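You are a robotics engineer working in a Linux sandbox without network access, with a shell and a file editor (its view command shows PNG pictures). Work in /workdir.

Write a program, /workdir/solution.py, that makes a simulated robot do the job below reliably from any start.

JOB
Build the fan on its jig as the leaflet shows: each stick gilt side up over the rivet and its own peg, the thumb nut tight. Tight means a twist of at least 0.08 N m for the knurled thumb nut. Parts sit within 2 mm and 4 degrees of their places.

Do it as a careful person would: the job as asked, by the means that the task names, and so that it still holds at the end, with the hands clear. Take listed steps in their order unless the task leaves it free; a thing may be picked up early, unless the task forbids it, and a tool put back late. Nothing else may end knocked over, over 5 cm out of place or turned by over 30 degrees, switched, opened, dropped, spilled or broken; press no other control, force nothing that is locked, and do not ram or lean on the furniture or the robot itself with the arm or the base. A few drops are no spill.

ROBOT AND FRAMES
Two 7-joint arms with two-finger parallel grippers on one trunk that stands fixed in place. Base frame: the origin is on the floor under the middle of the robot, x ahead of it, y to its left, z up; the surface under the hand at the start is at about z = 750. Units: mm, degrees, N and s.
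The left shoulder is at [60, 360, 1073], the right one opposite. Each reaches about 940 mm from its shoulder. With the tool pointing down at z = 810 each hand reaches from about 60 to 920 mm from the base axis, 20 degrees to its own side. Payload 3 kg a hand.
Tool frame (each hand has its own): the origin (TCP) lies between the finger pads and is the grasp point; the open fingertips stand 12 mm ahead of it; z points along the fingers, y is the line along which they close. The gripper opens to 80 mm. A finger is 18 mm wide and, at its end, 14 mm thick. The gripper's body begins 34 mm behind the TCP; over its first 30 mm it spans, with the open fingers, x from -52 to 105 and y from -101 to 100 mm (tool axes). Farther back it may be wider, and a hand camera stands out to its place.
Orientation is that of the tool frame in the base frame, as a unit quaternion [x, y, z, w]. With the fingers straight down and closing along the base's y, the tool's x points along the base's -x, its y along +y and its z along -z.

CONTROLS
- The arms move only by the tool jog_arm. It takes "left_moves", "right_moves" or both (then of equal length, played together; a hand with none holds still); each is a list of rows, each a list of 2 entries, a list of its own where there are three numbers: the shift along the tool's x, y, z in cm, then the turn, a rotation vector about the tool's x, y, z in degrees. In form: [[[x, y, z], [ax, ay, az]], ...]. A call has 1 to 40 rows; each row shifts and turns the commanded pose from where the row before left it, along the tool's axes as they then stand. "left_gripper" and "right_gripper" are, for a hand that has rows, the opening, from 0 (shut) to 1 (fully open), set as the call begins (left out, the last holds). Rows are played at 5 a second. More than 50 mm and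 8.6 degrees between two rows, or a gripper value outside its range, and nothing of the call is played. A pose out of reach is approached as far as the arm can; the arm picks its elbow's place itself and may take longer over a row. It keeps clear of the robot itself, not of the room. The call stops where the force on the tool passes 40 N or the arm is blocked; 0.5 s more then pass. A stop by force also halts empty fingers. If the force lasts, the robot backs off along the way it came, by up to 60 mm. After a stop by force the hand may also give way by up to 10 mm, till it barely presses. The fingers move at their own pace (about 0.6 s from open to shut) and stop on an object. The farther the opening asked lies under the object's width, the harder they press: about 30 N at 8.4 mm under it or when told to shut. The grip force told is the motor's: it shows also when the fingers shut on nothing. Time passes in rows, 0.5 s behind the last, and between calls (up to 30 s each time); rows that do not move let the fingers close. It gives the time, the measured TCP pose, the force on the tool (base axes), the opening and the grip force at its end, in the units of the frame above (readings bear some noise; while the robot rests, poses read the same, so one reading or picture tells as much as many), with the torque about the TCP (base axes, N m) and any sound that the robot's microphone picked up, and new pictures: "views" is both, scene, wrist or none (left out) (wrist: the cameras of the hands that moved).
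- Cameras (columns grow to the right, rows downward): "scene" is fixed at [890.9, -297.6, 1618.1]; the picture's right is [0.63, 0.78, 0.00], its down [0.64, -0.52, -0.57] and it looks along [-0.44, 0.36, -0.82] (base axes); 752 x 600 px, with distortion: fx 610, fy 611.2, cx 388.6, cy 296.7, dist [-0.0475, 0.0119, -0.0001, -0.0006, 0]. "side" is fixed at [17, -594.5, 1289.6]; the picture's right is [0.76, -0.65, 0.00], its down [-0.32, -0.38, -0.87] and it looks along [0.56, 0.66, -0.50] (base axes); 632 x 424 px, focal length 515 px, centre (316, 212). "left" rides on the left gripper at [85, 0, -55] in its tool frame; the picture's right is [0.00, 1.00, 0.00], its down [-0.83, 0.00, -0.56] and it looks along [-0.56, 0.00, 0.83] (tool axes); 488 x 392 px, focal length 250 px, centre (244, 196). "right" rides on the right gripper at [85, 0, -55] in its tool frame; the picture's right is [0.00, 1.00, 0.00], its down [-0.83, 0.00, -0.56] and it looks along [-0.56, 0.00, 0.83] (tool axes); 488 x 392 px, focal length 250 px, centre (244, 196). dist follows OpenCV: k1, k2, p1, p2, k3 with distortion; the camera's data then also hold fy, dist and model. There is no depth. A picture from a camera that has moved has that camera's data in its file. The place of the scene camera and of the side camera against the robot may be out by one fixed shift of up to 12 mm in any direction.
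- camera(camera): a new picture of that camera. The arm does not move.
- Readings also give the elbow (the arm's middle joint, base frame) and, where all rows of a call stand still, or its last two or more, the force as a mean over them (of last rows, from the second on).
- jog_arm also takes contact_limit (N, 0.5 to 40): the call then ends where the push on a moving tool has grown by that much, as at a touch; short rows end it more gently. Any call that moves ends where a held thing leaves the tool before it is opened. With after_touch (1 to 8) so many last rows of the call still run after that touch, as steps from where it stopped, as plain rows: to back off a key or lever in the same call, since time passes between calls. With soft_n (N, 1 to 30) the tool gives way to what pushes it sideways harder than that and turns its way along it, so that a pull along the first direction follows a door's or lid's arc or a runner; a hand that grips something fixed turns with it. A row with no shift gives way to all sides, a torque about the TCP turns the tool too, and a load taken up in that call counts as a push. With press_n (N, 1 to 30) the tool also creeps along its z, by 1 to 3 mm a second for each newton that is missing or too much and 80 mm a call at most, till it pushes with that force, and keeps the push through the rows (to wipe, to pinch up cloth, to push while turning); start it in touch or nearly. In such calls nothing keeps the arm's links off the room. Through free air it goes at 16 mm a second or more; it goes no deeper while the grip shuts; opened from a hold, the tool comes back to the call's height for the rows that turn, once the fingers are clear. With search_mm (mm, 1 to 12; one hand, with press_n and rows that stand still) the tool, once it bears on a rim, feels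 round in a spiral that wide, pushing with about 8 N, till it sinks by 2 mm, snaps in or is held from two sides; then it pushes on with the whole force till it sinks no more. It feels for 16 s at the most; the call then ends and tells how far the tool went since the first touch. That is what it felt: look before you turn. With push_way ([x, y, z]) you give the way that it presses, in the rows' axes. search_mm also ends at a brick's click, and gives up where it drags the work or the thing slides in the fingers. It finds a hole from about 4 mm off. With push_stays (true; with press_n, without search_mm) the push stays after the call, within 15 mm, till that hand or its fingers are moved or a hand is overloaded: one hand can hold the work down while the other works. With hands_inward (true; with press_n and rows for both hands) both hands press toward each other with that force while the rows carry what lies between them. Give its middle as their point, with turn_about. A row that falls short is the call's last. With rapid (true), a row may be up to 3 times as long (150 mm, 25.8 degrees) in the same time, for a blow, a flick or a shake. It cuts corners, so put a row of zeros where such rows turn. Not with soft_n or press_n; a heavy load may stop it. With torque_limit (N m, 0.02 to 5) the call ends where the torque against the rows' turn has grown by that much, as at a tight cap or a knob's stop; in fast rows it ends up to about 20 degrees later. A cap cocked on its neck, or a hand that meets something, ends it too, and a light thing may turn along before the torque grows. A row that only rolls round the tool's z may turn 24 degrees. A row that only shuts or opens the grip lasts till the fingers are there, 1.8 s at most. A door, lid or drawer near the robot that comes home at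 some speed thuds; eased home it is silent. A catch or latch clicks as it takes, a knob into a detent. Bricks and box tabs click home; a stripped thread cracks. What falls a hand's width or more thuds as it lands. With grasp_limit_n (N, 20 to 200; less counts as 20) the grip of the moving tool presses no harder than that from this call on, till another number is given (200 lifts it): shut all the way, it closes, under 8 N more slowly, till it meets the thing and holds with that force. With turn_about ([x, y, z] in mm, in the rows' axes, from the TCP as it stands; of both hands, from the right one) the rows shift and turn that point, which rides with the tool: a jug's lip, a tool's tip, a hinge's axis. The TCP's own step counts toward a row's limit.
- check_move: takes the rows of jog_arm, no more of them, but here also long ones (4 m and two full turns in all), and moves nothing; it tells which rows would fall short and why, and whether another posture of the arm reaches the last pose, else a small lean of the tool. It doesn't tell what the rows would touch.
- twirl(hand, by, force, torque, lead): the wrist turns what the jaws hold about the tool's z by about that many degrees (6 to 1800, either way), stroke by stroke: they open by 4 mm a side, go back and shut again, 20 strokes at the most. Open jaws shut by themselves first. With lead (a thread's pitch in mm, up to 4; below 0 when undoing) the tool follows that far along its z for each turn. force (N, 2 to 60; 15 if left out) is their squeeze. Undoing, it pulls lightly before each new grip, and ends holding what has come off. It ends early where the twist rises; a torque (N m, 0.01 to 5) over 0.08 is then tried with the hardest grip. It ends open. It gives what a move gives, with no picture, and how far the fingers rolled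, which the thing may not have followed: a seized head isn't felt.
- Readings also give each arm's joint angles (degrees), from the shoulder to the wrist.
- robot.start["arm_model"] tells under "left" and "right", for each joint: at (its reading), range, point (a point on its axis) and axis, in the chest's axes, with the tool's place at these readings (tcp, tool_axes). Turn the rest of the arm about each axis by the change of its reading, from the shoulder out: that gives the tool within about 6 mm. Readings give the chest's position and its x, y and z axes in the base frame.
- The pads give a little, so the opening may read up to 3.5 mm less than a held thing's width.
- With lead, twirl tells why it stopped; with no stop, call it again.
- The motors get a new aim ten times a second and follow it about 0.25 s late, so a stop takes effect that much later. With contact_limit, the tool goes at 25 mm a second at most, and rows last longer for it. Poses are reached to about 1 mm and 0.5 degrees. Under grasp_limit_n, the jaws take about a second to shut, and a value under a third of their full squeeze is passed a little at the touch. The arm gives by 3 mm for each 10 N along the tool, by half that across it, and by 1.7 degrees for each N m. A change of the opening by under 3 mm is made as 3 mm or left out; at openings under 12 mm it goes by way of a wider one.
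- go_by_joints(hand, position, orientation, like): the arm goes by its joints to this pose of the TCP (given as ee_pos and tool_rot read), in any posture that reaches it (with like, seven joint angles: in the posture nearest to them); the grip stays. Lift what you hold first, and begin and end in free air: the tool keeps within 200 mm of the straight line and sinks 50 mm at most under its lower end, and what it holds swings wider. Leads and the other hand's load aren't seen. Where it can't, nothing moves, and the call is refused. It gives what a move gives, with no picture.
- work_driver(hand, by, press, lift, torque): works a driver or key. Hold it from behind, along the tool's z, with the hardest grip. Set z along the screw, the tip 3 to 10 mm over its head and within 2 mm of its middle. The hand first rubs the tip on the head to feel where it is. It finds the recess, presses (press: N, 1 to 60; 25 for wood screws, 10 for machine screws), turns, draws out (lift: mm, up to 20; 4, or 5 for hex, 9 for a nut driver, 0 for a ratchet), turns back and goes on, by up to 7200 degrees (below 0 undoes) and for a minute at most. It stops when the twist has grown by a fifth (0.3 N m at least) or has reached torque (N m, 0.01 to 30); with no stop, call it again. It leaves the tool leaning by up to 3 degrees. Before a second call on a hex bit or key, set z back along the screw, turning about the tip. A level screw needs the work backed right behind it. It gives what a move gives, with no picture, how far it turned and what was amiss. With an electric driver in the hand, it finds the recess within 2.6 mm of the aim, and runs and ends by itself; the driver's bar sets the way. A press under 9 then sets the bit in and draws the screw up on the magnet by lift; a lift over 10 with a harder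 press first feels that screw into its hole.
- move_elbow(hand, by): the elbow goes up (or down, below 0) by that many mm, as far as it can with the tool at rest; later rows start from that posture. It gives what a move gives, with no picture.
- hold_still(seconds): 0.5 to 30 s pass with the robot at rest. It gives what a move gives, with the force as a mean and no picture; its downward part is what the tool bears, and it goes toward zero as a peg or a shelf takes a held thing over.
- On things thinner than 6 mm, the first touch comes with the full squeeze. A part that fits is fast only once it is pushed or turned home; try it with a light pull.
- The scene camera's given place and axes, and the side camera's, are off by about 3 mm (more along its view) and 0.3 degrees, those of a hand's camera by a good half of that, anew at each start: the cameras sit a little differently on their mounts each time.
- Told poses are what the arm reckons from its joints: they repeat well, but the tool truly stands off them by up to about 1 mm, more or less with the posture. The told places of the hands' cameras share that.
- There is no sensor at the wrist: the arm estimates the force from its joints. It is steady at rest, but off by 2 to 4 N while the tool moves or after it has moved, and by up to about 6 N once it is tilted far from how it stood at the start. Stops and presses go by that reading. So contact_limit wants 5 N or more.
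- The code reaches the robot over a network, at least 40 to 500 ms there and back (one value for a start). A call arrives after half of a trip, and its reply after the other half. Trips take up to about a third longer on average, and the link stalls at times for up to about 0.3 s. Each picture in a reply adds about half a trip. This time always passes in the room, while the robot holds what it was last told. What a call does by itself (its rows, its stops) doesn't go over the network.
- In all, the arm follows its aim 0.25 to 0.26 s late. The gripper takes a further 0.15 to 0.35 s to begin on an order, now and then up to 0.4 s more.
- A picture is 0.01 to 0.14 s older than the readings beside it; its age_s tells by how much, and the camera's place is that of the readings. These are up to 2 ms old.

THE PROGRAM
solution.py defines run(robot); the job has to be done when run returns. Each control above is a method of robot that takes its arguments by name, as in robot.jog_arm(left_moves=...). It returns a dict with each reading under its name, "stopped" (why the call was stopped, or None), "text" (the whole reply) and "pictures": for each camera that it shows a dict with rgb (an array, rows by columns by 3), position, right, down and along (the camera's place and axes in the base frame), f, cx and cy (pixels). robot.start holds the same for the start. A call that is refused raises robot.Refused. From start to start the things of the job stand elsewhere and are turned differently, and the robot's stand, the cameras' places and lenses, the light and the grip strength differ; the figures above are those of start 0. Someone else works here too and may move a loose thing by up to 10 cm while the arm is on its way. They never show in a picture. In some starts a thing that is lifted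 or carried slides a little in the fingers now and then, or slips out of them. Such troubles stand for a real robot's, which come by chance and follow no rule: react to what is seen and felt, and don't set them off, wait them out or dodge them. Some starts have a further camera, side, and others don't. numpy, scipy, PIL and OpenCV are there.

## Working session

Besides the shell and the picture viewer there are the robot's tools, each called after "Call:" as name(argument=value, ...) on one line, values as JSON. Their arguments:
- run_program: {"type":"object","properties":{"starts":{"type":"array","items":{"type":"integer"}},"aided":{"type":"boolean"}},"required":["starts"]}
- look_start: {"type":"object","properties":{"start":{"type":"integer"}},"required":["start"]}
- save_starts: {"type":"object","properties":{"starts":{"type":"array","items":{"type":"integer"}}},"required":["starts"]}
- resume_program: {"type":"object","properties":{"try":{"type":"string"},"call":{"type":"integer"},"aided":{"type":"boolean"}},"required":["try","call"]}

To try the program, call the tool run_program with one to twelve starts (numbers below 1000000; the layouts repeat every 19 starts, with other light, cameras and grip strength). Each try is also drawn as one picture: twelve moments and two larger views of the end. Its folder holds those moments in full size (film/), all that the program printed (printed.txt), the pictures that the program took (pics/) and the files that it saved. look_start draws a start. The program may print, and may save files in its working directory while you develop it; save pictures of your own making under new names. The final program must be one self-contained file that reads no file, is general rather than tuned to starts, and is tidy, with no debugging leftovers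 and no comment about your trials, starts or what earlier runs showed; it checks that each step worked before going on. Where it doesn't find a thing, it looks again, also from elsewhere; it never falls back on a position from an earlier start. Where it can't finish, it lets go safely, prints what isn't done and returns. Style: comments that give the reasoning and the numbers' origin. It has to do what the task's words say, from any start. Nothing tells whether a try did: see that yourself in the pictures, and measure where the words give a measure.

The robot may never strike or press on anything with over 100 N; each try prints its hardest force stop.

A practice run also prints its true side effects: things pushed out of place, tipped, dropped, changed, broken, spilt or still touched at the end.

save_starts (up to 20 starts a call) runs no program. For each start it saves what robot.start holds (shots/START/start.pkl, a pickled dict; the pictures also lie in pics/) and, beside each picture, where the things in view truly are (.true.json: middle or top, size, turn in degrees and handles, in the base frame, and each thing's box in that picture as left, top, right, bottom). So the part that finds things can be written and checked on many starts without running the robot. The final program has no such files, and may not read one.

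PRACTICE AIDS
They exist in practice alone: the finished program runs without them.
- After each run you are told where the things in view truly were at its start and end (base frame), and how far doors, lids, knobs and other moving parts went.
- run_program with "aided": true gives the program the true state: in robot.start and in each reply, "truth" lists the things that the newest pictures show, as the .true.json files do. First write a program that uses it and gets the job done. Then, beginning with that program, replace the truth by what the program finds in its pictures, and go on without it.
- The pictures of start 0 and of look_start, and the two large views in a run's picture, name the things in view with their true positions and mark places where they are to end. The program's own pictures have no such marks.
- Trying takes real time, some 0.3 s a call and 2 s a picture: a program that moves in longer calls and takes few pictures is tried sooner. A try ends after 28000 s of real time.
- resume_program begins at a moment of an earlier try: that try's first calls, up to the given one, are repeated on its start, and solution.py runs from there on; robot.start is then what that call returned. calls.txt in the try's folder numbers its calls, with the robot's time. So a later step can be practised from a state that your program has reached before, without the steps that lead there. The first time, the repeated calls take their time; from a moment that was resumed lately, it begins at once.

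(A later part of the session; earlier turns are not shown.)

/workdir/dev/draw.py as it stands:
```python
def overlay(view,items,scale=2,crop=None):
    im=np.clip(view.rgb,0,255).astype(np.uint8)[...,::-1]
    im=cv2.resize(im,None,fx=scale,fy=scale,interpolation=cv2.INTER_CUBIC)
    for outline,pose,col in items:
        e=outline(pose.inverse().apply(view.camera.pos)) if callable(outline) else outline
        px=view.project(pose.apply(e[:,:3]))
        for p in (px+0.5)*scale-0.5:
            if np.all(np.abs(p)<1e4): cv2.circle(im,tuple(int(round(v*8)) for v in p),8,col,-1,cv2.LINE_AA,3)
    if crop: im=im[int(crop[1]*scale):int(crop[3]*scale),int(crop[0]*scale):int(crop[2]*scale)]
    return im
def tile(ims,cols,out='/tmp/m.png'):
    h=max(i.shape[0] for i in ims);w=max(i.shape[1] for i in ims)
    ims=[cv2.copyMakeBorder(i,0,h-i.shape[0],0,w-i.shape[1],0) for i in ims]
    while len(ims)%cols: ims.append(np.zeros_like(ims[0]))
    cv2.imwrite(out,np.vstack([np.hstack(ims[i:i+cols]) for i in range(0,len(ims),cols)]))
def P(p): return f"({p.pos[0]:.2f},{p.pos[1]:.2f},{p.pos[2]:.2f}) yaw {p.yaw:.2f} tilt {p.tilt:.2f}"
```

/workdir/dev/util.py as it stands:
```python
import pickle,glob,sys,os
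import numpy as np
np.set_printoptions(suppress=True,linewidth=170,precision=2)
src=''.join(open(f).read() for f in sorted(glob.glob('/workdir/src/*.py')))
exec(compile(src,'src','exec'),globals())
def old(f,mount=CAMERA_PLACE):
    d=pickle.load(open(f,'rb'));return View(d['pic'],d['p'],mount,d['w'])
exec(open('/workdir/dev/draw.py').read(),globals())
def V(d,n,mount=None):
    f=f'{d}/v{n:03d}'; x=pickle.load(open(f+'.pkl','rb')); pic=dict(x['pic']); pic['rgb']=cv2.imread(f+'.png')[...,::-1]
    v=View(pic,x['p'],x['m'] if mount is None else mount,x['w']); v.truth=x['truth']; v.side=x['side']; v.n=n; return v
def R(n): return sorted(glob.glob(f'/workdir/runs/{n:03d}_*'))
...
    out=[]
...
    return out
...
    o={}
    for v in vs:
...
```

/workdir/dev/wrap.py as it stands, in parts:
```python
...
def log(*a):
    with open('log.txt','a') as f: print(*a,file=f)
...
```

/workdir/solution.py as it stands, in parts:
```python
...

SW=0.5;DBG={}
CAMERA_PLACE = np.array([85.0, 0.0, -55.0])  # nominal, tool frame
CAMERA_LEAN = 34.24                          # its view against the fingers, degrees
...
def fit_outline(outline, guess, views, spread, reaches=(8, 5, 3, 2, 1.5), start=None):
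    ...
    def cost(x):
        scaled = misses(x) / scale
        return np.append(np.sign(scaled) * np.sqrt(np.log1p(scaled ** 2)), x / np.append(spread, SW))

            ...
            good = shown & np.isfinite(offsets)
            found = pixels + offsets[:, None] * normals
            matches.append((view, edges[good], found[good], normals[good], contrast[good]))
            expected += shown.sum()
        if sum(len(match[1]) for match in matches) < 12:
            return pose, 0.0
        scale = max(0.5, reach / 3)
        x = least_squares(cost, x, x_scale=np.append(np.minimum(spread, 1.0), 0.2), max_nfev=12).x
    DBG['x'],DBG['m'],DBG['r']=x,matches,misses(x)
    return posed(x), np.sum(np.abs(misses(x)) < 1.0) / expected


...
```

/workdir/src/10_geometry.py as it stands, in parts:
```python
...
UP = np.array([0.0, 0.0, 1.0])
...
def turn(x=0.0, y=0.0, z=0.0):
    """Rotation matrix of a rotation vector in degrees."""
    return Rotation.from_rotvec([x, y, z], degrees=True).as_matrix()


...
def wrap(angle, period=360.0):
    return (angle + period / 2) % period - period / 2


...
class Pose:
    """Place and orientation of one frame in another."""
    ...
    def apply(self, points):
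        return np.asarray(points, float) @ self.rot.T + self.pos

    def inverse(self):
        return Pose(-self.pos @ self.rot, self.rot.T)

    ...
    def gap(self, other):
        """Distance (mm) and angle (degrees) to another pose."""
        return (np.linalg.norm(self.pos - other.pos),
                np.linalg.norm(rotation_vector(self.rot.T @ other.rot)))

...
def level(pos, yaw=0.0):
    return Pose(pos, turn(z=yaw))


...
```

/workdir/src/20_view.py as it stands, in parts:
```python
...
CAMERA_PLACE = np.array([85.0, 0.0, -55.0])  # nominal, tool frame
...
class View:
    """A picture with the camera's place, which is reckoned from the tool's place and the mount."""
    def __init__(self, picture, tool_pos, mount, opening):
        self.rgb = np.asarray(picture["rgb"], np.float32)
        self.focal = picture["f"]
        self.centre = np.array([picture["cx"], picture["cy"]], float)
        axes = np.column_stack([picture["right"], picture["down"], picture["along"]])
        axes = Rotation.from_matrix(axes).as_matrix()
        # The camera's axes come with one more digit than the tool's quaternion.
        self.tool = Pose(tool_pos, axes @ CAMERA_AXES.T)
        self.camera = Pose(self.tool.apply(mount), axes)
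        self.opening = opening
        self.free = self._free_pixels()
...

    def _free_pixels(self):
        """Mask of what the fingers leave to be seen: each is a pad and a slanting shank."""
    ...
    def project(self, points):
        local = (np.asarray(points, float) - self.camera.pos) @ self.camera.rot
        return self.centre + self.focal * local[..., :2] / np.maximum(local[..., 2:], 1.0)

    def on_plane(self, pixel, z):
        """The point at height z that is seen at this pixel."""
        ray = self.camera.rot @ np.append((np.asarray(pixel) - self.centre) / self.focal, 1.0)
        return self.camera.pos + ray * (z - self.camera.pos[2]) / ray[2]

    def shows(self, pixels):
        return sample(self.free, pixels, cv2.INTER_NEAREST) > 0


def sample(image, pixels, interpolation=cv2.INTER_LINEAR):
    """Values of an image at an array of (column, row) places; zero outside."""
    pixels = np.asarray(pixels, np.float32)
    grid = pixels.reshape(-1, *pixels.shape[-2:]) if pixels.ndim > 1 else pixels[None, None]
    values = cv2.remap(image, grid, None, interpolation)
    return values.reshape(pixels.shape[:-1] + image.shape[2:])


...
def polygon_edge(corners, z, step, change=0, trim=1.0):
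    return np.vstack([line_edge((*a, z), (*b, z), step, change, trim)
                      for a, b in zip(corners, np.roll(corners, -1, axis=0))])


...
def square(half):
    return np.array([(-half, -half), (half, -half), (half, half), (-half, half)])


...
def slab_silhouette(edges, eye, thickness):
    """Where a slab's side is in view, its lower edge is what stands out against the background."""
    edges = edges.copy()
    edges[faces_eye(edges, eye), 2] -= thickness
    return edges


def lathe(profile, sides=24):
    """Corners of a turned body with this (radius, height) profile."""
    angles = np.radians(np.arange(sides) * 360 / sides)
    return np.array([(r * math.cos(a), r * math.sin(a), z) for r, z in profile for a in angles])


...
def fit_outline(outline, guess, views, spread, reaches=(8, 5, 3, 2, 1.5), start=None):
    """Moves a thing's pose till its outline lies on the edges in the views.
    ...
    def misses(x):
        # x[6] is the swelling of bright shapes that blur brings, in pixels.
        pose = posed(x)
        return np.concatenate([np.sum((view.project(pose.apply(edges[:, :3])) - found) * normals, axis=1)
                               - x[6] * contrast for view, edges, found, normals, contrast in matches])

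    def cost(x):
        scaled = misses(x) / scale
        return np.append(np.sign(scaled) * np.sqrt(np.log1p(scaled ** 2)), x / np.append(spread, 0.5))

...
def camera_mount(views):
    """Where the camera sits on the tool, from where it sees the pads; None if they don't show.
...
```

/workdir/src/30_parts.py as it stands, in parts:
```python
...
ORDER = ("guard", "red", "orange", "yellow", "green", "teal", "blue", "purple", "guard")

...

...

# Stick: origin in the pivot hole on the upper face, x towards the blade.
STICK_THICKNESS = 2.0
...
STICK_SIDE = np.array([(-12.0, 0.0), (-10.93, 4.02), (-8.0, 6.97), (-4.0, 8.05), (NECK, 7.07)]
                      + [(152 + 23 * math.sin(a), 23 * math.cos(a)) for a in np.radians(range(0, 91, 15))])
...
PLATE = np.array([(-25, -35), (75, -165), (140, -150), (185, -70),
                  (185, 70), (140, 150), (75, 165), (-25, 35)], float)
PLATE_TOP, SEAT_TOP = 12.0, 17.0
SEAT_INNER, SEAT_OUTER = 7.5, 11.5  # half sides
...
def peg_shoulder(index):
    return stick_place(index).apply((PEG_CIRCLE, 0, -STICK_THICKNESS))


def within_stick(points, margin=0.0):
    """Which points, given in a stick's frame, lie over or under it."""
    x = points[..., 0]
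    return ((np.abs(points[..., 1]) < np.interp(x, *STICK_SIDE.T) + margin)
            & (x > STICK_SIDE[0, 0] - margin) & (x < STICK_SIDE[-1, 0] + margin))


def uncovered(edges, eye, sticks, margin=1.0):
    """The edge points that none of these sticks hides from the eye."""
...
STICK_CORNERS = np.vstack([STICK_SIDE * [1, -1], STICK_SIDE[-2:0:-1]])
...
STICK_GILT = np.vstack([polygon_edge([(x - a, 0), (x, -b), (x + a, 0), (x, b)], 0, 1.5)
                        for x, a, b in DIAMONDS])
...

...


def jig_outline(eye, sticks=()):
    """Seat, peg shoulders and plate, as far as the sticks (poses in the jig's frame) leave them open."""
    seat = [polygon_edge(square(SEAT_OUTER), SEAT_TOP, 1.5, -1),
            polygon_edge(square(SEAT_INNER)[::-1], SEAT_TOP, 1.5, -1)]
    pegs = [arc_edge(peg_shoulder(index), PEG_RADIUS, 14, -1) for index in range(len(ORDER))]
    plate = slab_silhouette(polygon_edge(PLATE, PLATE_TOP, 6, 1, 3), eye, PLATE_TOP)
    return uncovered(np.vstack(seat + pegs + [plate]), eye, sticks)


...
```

```bash
cd /workdir; python3 - <<'EOF'
import re
s=open('src/20_view.py').read()
s=s.replace("SW=0.5;DBG={}\n","").replace("    DBG['x'],DBG['m'],DBG['r']=x,matches,misses(x)\n","").replace("np.append(spread, SW)","np.append(spread, 0.5)")
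s=s.replace('''        self.free = self._free_pixels()

''','''        self.free = self._free_pixels()
        # Log ratios of red and of blue to green. Most of any picture is grey, so taking off the
        # median takes off the camera's colour cast.
        light = np.log(cv2.GaussianBlur(self.rgb, (0, 0), 0.8) + 8)
        tint = light[..., ::2] - light[..., 1:2]
        self.tint = tint - np.median(tint[self.free > 0], axis=0)

''')
open('src/20_view.py','w').write(s)
s=open('src/30_parts.py').read()
s=s.replace('''# Stick: origin''','''# Tint of each blade (see View.tint).
TINTS = {"guard": (0.19, -0.11), "red": (0.91, 0.01), "orange": (0.49, -0.41), "yellow": (0.11, -1.03),
         "green": (-0.64, -0.57), "teal": (-0.84, 0.12), "blue": (-0.34, 0.68), "purple": (0.2, 0.65)}

# Board: origin in the middle of the felt, x away from the robot. Two pairs of rails bear the sticks.
TABLE_Z, BOARD_THICKNESS = 750.5, 9.0
BOARD_HALF, FRAME_WIDTH, RAIL_TOP = np.array([180.0, 410.0]), 8.0, 10.0
RAILS = [np.array([(-150, y - 5), (160, y - 5), (160, y + 5), (-150, y + 5)], float)
         for y in (-360, -235, 235, 360)]

# Stick: origin''')
s=s.replace('''def jig_outline(eye''','''def board_outline(eye):
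    frame = polygon_edge(square(1.0)[::-1] * (BOARD_HALF - FRAME_WIDTH), 0, 20, trim=10)
    rim = polygon_edge(square(1.0) * BOARD_HALF, 0, 20, trim=10)
    rails = np.vstack([polygon_edge(rail, RAIL_TOP, 30) for rail in RAILS])
    return np.vstack([frame, slab_silhouette(rim, eye, BOARD_THICKNESS), rails])


def jig_outline(eye''')
open('src/30_parts.py','w').write(s)
EOF
cat > src/35_search.py <<'EOF'


# ----------------------------------------------------------------------------------------------
# Finding things whose place is not known
# ----------------------------------------------------------------------------------------------

def edge_field(views, z, cell):
    """A map of the edges at height z, each cell from the view that is most nearly above it.

    A cell holds a complex number: its size says how clear the edge is (0 to 1), and its angle is
    twice the edge's, so that it doesn't matter which side is the brighter. Also gives the map's corner.
    """
    places = np.array([view.camera.pos for view in views])
    reach = 1.1 * (places[:, 2:] - z)
    low, high = (places[:, :2] - reach).min(axis=0), (places[:, :2] + reach).max(axis=0)
    x, y = np.meshgrid(np.arange(low[0], high[0], cell), np.arange(low[1], high[1], cell), indexing="ij")
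    points = np.dstack([x, y, np.full_like(x, z)])
    field, nearest = np.zeros(x.shape, np.complex64), np.full(x.shape, np.inf)
    for view in views:
        pixels = view.project(points)
        blur = 0.5 * cell * view.focal / (view.camera.pos[2] - z)
        light = np.log(sample(cv2.GaussianBlur(view.rgb, (0, 0), blur), pixels) + 15)
        slope = cv2.Sobel(light, -1, 0, 1) / 8 + 1j * cv2.Sobel(light, -1, 1, 0) / 8
        edge = np.sum(slope ** 2, axis=2)
        shown = cv2.erode(view.shows(pixels).astype(np.uint8), np.ones((5, 5))) > 0
        distance = np.where(shown, np.hypot(x - view.camera.pos[0], y - view.camera.pos[1]), np.inf)
        better = distance < nearest
        # Grain and the wood's figure change the light by under 4 % a cell.
        field[better] = (edge / (np.abs(edge) + 0.06 ** 2))[better]
        nearest[better] = distance[better]
    return field, low


def find_flat(views, edges, z, cell, count, yaws=(-180.0, 180.0)):
    """The level poses at which a flat shape best matches the edges at height z, best first."""
    field, corner = edge_field(views, z, cell)
    middle = edges[:, :2].mean(axis=0)
    points, directions = edges[:, :2] - middle, np.arctan2(edges[:, 7], edges[:, 6])
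    radius = np.linalg.norm(points, axis=1).max()
    pad, (rows, columns), bins = math.ceil(radius / cell), field.shape, 16
    padded = np.pad(field, pad)
    agreement = [(padded * np.exp(-2j * math.pi * k / bins)).real.astype(np.float32) for k in range(bins)]
    best, best_yaw = np.zeros(field.shape, np.float32), np.zeros(field.shape, np.float32)
    for yaw in np.arange(*yaws, math.degrees(2 * cell / radius)):
        steps = pad + np.rint(points @ turn(z=yaw)[:2, :2].T / cell).astype(int)
        kinds = np.rint((directions + math.radians(yaw)) * bins / math.pi).astype(int) % bins
        score = np.zeros_like(best)
        for (i, j), kind in zip(steps, kinds):
            score += agreement[kind][i:i + rows, j:j + columns]
        best_yaw[score > best] = yaw
        np.maximum(best, score, out=best)
    poses = []
    for _ in range(count):
        i, j = np.unravel_index(np.argmax(best), best.shape)
        place = (*(corner + cell * np.array([i, j])), z - np.median(edges[:, 2]))
        poses.append(level(place, best_yaw[i, j]) @ Pose((*-middle, 0)))
        cv2.circle(best, (int(j), int(i)), round(14 / cell), 0, -1)
    return poses


def showing(views, pose, outline, share=0.5):
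    """The views that have at least this share of a thing's outline in them."""
    points = pose.apply(outline(1000 * UP)[:, :3])
    return [view for view in views if view.shows(view.project(points)).mean() >= share]


def find_board(views):
    """The board's long side faces the robot, give or take."""
    guess = find_flat(views, board_outline(1e5 * UP), TABLE_Z + BOARD_THICKNESS, 4.0, 1, (-30, 30))[0]
    board, share = fit_outline(board_outline, guess, views, (5, 5, 1.5, 0.02, 0.02, 1), (6, 3, 2))
    return board if share > 0.45 else None


def find_jig(views, board, sticks=()):
    """The jig on the board, with these sticks (poses in its frame) on it."""
    def outline(eye):
        return jig_outline(eye, sticks)

    plate = uncovered(np.vstack([polygon_edge(PLATE, PLATE_TOP, 12),
                                 polygon_edge(square(SEAT_OUTER - 1), PLATE_TOP, 7)]), 1e5 * UP, sticks)
    fits = [fit_outline(outline, guess, showing(views, guess, outline, 0.3), (4, 4, 1, 0.05, 0.05, 2))
            for guess in find_flat(views, plate, board.pos[2] + PLATE_TOP, 3.0, 3)]
    jig, share = max(fits, key=lambda fit: fit[1])
    return jig if share > 0.55 else None


def stick_colour(stick, views):
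    points = stick.apply([(x, y, 0) for x in (124, 146, 154, 162) for y in (-10, -5, 5, 10)])
    tints = np.vstack([sample(view.tint, view.project(points))[view.shows(view.project(points))]
                       for view in views])
    if not len(tints):
        return None
    tint = np.median(tints, axis=0)
    return min(TINTS, key=lambda colour: np.linalg.norm(tint - TINTS[colour]))


def find_sticks(views, board):
    """Colour and pose of each stick that lies open to view."""
    edges = np.vstack([polygon_edge(STICK_CORNERS, 0, 6, trim=0.0), STICK_GILT[::4]])
    found = []
    for guess in find_flat(views, edges, board.pos[2] + RAIL_TOP + STICK_THICKNESS, 2.0, 24):
        seen = showing(views, guess, stick_outline, 0.6)
        stick, share = fit_outline(stick_outline, guess, seen, (4, 4, 6, 2, 2, 2), (5, 3, 2, 1.5))
        found.append((share, stick_colour(stick, seen) if seen else None, stick))
    sticks = []
    for share, colour, stick in sorted(found, key=lambda item: -item[0]):
        if share > 0.6 and colour and all(stick.gap(other)[0] > 15 or stick.gap(other)[1] > 8
                                          for _, other in sticks):
            sticks.append((colour, stick))
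    return sticks, found
EOF
cat >> dev/util.py <<'EOF'
def survey(d,ns=(('r',(1,2)),('l',(3,4,5,6)))):
    out=[]
    for side,k in ns:
        m=camera_mount([V(d,n) for n in k])
        out+=[V(d,n,m if m is not None else CAMERA_PLACE) for n in k]
    return out
def truths(vs,name):
    o={}
    for v in vs:
        for t in v.truth or []:
            if name in t['name']: o[(t['name'],tuple(t['centre']))]=t
    return list(o.values())
EOF
cat > /tmp/a.py <<'EOF'
exec(open('/workdir/dev/util.py').read())
import time
for d in (R(17)+R(18)+R(19))[int(sys.argv[1])::2]:
    t0=time.time(); vs=survey(d); t1=time.time()
    b=find_board(vs); t2=time.time(); j=find_jig(vs,b); t3=time.time(); st,found=find_sticks(vs,b); t4=time.time()
    tb=truths(vs,'board')[0]; tj=truths(vs,'jig')[0]
    print(d[-7:],np.diff([t0,t1,t2,t3,t4]).round(1),'board',(b.pos-tb['centre']).round(1),round(b.yaw,2),round(fit_outline(board_outline,b,vs,(1,1,1,.02,.02,1),(2,))[1],2),'jig',(j.apply((80,0,0))-(*tj['centre'][:2],759)).round(1),round(wrap(j.yaw-90-tj['yaw']),1),round(fit_outline(jig_outline,j,showing(vs,j,jig_outline,.3),(1,1,1,.02,.02,1),(2,))[1],2))
    err=[]
    for c,s in st:
        ts=truths(vs,c); e=min((s.apply((81.5,0,0))-t['centre']-(0,0,1) for t in ts),key=np.linalg.norm); err.append(e)
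    print('   ',len(st),sorted(c for c,_ in st)==sorted(ORDER),'maxerr',np.abs(err).max(0),'shares',np.sort([f[0] for f in found])[::-1][:14])
EOF
(python3 /tmp/a.py 0 > /tmp/o0 &  python3 /tmp/a.py 1 > /tmp/o1; wait); cat /tmp/o0 /tmp/o1
```

```text
_start0 [0.2 0.4 0.6 1.7] board [-0.1 -1.4 -0.3] -0.17 0.84 jig [-0.4 -1.7  2.1] 0.0 0.99
    15 False maxerr [162.68  22.04   3.74] shares [1.   1.   1.   1.   1.   1.   0.99 0.99 0.91 0.73 0.68 0.66 0.66 0.64]
start21 [0.2 0.3 0.7 1.9] board [-0.1 -0.3 -0.3] 0.06 0.73 jig [-0.7 -0.4  1.3] 0.0 0.75
    11 False maxerr [ 3.69 11.45 18.55] shares [1.   1.   1.   0.99 0.98 0.81 0.79 0.78 0.77 0.73 0.65 0.62 0.57 0.56]
start23 [0.2 0.3 0.7 1.7] board [-0.2 -1.1 -0.6] -0.08 0.85 jig [-0.1 -1.6  1.9] 0.1 1.0
    16 False maxerr [123.17 194.66  18.02] shares [1.   1.   1.   1.   1.   1.   1.   0.97 0.97 0.7  0.66 0.64 0.63 0.62]
start25 [0.2 0.3 0.7 1.8] board [-3.  -0.3 -0.2] 0.72 0.53 jig [-0.3 -0.4  0.4] -0.4 1.0
    12 False maxerr [208.23 182.66   2.01] shares [1.   1.   1.   1.   1.   1.   0.99 0.99 0.96 0.62 0.62 0.61 0.59 0.59]
start27 [0.2 0.4 0.7 2. ] board [-0.1  0.4 -1.2] -0.05 0.91 jig [0.2 0.2 1. ] -0.0 1.0
    14 False maxerr [ 1.38 14.38  3.15] shares [1.   1.   1.   1.   1.   0.99 0.99 0.99 0.98 0.67 0.64 0.63 0.62 0.62]
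start29 [0.2 0.4 0.7 1.9] board [-0.7 -1.3 -1.2] -0.07 0.73 jig [-0.5 -1.1  1.8] 0.1 0.97
    13 False maxerr [160.29  36.23   4.2 ] shares [1.   1.   1.   1.   0.99 0.99 0.98 0.97 0.91 0.72 0.68 0.64 0.64 0.63]
start31 [0.2 0.4 0.7 1.8] board [-0.4 -1.  -0.7] -0.09 0.82 jig [ 0.4 -1.2  1.2] 0.2 0.99
    11 False maxerr [ 5.54 11.64 17.04] shares [1.   1.   1.   1.   1.   1.   0.99 0.98 0.94 0.72 0.66 0.62 0.59 0.59]
start33 [0.2 0.4 0.7 1.8] board [-1.4  0.8 -1. ] -0.0 0.86 jig [-1.1  1.   1.2] 0.0 0.96
    12 False maxerr [ 2.6  13.98  2.84] shares [1.   1.   1.   1.   1.   1.   1.   0.99 0.95 0.68 0.65 0.64 0.63 0.61]
start35 [0.2 0.4 0.7 1.8] board [-0.3 -1.1 -0.8] -0.01 0.8 jig [ 0.1 -0.5  2.4] -0.4 0.98
    14 False maxerr [164.85  34.89  12.32] shares [1.   1.   1.   1.   0.99 0.99 0.96 0.95 0.87 0.72 0.68 0.68 0.68 0.66]
start37 [0.2 0.3 0.7 1.8] board [-0.1 -1.  -1.1] 0.01 0.88 jig [-0.  -0.9  1.4] 0.0 1.0
    16 False maxerr [93.71 32.92  3.05] shares [1.   1.   1.   1.   1.   1.   1.   0.99 0.97 0.68 0.68 0.66 0.64 0.63]
start20 [0.2 0.4 0.7 1.9] board [-0.5  0.2 -1.3] 0.1 0.83 jig [-0.4  0.6  0.5] 0.2 0.95
    15 False maxerr [ 2.02 13.03  2.71] shares [1.   1.   1.   1.   1.   1.   0.99 0.99 0.96 0.71 0.71 0.63 0.63 0.63]
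start22 [0.2 0.3 0.7 1.7] board [ 0.2  0.1 -1. ] 0.04 0.88 jig [0.4 0.2 0.9] 0.1 0.99
    12 False maxerr [ 4.85 13.18 21.35] shares [1.   1.   1.   1.   1.   1.   0.99 0.97 0.94 0.72 0.65 0.62 0.62 0.62]
start24 [0.2 0.4 0.7 1.9] board [-0.1 -1.2 -0.9] -0.09 0.82 jig [ 0.1 -1.3  1.1] 0.1 1.0
    15 False maxerr [285.16 331.2   23.47] shares [1.   1.   1.   1.   0.99 0.99 0.97 0.95 0.95 0.73 0.64 0.64 0.63 0.62]
start26 [0.2 0.3 0.6 1.9] board [-0.4  0.3 -1.2] 0.08 0.86 jig [-0.3  0.5  1. ] 0.2 1.0
    11 False maxerr [ 4.28 12.67 17.29] shares [1.   1.   1.   1.   1.   0.99 0.97 0.97 0.96 0.7  0.65 0.63 0.59 0.58]
start28 [0.2 0.4 0.8 2.1] board [-0.6 -0.4 -0.4] 0.12 0.78 jig [-0.3 -0.   3.1] 0.3 0.86
    16 False maxerr [288.06 285.05  19.4 ] shares [1.   1.   1.   1.   1.   1.   0.99 0.98 0.95 0.68 0.67 0.66 0.66 0.64]
start30 [0.2 0.4 0.7 1.9] board [ 0.5 -0.7 -1.5] -0.06 0.76 jig [ 0.9 -0.9  1. ] 0.1 0.89
    9 True maxerr [1.14 1.82 1.76] shares [1.   1.   0.99 0.98 0.98 0.91 0.82 0.81 0.81 0.59 0.56 0.55 0.55 0.52]
start32 [0.2 0.4 0.7 1.9] board [-1.2 -0.3 -0.8] -0.04 0.83 jig [-0.9 -0.1  2.7] -0.0 0.95
    10 False maxerr [ 1.78 13.45  2.62] shares [1.   1.   1.   1.   0.99 0.99 0.99 0.93 0.93 0.7  0.6  0.56 0.56 0.55]
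start34 [0.2 0.4 0.7 1.8] board [ 0.1 -1.1 -0.2] -0.02 0.85 jig [ 0.2 -1.1  1.8] 0.0 1.0
    15 False maxerr [287.77 267.42   3.26] shares [1.   1.   1.   1.   1.   1.   1.   0.98 0.97 0.7  0.64 0.64 0.64 0.64]
start36 [0.2 0.4 0.7 1.9] board [-1.4 -1.2 -1.2] -0.03 0.81 jig [-1.3 -0.6  1.9] 0.0 0.94
    11 False maxerr [ 2.52 13.71  1.86] shares [1.   1.   1.   1.   1.   0.99 0.98 0.97 0.93 0.8  0.7  0.68 0.67 0.61]
```

```bash
cd /workdir; python3 - <<'EOF'
s=open('src/35_search.py').read()
a=s.index('def stick_colour')
s=s[:a]+'''BLADE_POINTS = np.array([(x, side * (np.interp(x, *STICK_SIDE.T) - 3.5), 0)
                         for x in range(90, 171, 8) for side in (1, -1)])


def stick_colour(stick, views):
    """The blade's colour, and the share of its rim that has that colour."""
    pixels = [view.project(stick.apply(BLADE_POINTS)) for view in views]
    tints = np.vstack([np.empty((0, 2))] + [sample(view.tint, at)[view.shows(at)]
                                            for view, at in zip(views, pixels)])
    shares = {colour: np.sum(np.linalg.norm(tints - tint, axis=1) < 0.04 + 0.3 * np.hypot(*tint))
              / max(len(tints), 1) for colour, tint in TINTS.items()}
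    return max(shares.items(), key=lambda item: item[1])


def find_sticks(views, board):
    """Colour and pose of each stick that lies open to view, the surest first."""
    edges = np.vstack([polygon_edge(STICK_CORNERS, 0, 6, trim=0.0), STICK_GILT[::4]])
    found, sticks = [], []
    for guess in find_flat(views, edges, board.pos[2] + RAIL_TOP + STICK_THICKNESS, 2.0, 24):
        seen = showing(views, guess, stick_outline, 0.6)
        stick, share = fit_outline(stick_outline, guess, seen, (4, 4, 6, 2, 2, 2), (5, 3, 2, 1.5))
        colour, filled = stick_colour(stick, seen)
        if share > 0.55 and filled > 0.6:
            found.append((share + filled, colour, stick))
    for _, colour, stick in sorted(found, key=lambda item: -item[0]):
        same = [other for name, other in sticks if name == colour]
        if len(same) < ORDER.count(colour) and not any(
                within_stick(other.inverse().apply(stick.apply((140, 0, 0)))) for other in same):
            sticks.append((colour, stick))
    return sticks


def brass_patches(view, known):
    """Masks of the patches in a picture that have the colour of brass and the size of a small part.

    `known` are bodies (arrays of corners) that are yellow too, and are left out.
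    """
    red, blue = view.tint[..., 0], view.tint[..., 1]
    # Brass gives about 0.4 here, the kit's wood 0.1 at most.
    mask = ((-blue - red > 0.2) & (red > -0.1) & (view.free > 0)).astype(np.uint8)
    for body in known:
        hull = cv2.convexHull(np.rint(np.clip(view.project(body), -1e4, 1e4)).astype(np.int32))
        cv2.fillConvexPoly(mask, hull, 0)
    mask = cv2.morphologyEx(mask, cv2.MORPH_CLOSE, np.ones((3, 3)))
    patches = []
    for contour in cv2.findContours(mask, cv2.RETR_EXTERNAL, cv2.CHAIN_APPROX_NONE)[0]:
        patch = cv2.drawContours(np.zeros_like(mask), [contour], -1, 1, -1)
        place = view.on_plane(centroid(patch), TABLE_Z + 15)
        area = patch.sum() * (np.linalg.norm(place - view.camera.pos) / view.focal) ** 2
        if 60 < area < 1000 and place[2] < view.camera.pos[2]:
            patches.append((place, area, patch))
    return patches


def centroid(mask):
    return np.argwhere(mask).mean(axis=0)[::-1]
'''
s=s.replace("(5, 5, 1.5, 0.02, 0.02, 1), (6, 3, 2))","(6, 6, 0.2, 0.02, 0.02, 2), (8, 5, 3, 2))")
open('src/35_search.py','w').write(s)
EOF
cat > /tmp/a.py <<'EOF'
exec(open('/workdir/dev/util.py').read())
import time
for d in (R(17)+R(18)+R(19))[int(sys.argv[1])::2]:
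    vs=survey(d)
    b=find_board(vs); j=find_jig(vs,b); st=find_sticks(vs,b)
    tb=truths(vs,'board')[0]
    err=[]
    for c,s in st:
        ts=truths(vs,c); e=min((s.apply((81.5,0,0))-t['centre']-(0,0,1) for t in ts),key=np.linalg.norm); err.append(e)
    known=[j.apply(lathe(((8,-15),(8,0),(3,9)))+peg_shoulder(i)) for i in range(9)]+[j.apply([(x,y,z) for x,y in square(14) for z in (12,18)])]
    known+=[s.apply([(x,y*k,0) for x,y in STICK_SIDE[4:]+(0,3) for k in (1,-1)]+[(180,10,0),(180,-10,0),(50,0,0)]) for c,s in st]
    tt=truths(vs,'rivet')+truths(vs,'nut'); out=[]
    for v in vs:
        for p,a,_ in brass_patches(v,known):
            t=min(tt,key=lambda t:np.linalg.norm(p[:2]-t['centre'][:2])); e=np.linalg.norm(p[:2]-t['centre'][:2])
            loc=b.inverse().apply(p)
            if e<25: out.append(f"{t['name'][-3:]}{v.n}:{a:.0f}/{e:.0f}")
            elif abs(loc[0]+15)<220 and abs(loc[1])<450: out.append(f"?{v.n}:{a:.0f}@{loc[0]:.0f},{loc[1]:.0f}")
    print(d[-2:],(b.pos-tb['centre']).round(1),round(b.yaw,1),len(st),sorted(c for c,_ in st)==sorted(ORDER),np.abs(err).max(0).round(1),round(min(stick_colour(s,showing(vs,s,stick_outline,.6))[1] for c,s in st),2),*out)
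EOF
(python3 /tmp/a.py 0 > /tmp/o0 &  python3 /tmp/a.py 1 > /tmp/o1; wait); cat /tmp/o0 /tmp/o1
```

```text
t0 [-0.5 -1.4 -0.1] -0.0 9 True [0.6 1.9 1.5] 0.95 vet4:106/6 nut4:531/3 vet5:169/1 nut5:551/1
21 [-0.2 -0.2  0.1] 0.1 9 True [0.8 1.5 1.6] 0.85 vet1:96/10 vet2:353/1 nut4:595/3 vet5:264/2 nut5:573/4
23 [-0.2 -1.2 -0.1] -0.1 9 True [0.6 1.9 1.1] 0.95 nut4:604/3 vet4:438/3 nut5:570/2 vet5:313/1
25 [-0.4 -0.5 -0.2] 0.0 9 True [0.8 2.1 1.1] 0.81 nut1:340/10 nut2:380/1 vet3:371/2 vet4:168/1 vet5:401/2 vet6:563/4
27 [-0.1  0.4 -0.6] -0.0 9 True [0.4 0.6 1.5] 1.0 vet4:337/1 nut4:551/6 vet5:256/1 nut5:297/2 ?6:256@-115,-292
29 [-0.8 -1.2 -0.4] -0.0 9 True [1.5 2.1 1.5] 0.76 nut2:662/2 vet4:206/2 vet5:346/2 nut5:511/3
31 [-0.4 -0.9 -0.2] -0.1 9 True [1.3 1.6 1.2] 0.79 vet2:280/4 nut2:551/3 vet5:460/6 nut5:645/7
33 [-1.4  0.8 -0.4] -0.0 9 True [1.5 0.9 1.6] 1.0 vet2:389/3 nut4:777/1 nut5:367/2 vet5:240/3
35 [-0.3 -1.1 -0.3] -0.0 9 True [0.3 1.9 1.4] 0.78 vet4:365/1 nut4:803/4 vet5:183/1 nut5:448/1
37 [-0.1 -1.  -0.6] 0.0 9 True [0.2 1.7 1.2] 1.0 vet2:692/2 nut2:616/7 vet5:268/1 nut5:559/4
20 [-0.5  0.4 -0.5] 0.1 9 True [1.1 0.8 1.2] 0.75 nut1:456/1 nut2:724/2 vet4:349/1 nut5:772/0 vet5:375/3 nut6:517/1
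22 [ 0.2  0.1 -0.6] 0.0 9 True [0.5 0.6 0.8] 0.74 vet2:173/8 nut4:653/1 vet5:184/1 nut5:475/1
24 [-0.2 -1.2 -0.4] -0.0 9 True [0.6 2.  1.3] 0.75 vet2:498/9 nut4:842/4 nut5:374/1 vet5:417/2
26 [-0.4  0.5 -0.6] 0.1 9 True [0.9 0.7 1. ] 0.75 nut2:833/8 vet4:253/1 vet5:535/4 nut5:446/3
28 [-0.6 -0.4 -0.1] 0.1 9 True [1.1 1.4 1.2] 0.76 nut2:685/3 vet2:362/2 nut5:442/3 vet5:496/3
30 [ 0.6 -0.7 -0.5] -0.0 9 True [1.3 1.8 1.8] 0.95 ?2:67@80,-7 ?2:78@70,-37 nut2:620/6 vet3:436/3 ?5:83@-114,-287 nut5:396/4 ?6:481@-116,-293
32 [-1.2 -0.2 -0.3] -0.0 9 True [1.1 1.  1.9] 0.76 nut2:473/2 vet4:244/1 vet5:346/2 nut5:593/3
34 [ 0.1 -1.1  0.1] -0.0 9 True [0.3 1.6 1.7] 0.72 vet4:406/2 nut4:811/3 vet5:262/1 nut5:522/1
36 [-1.4 -1.1 -0.5] -0.0 9 True [1.6 2.3 0.9] 0.81 nut2:538/4 vet4:302/3 nut5:411/2
```

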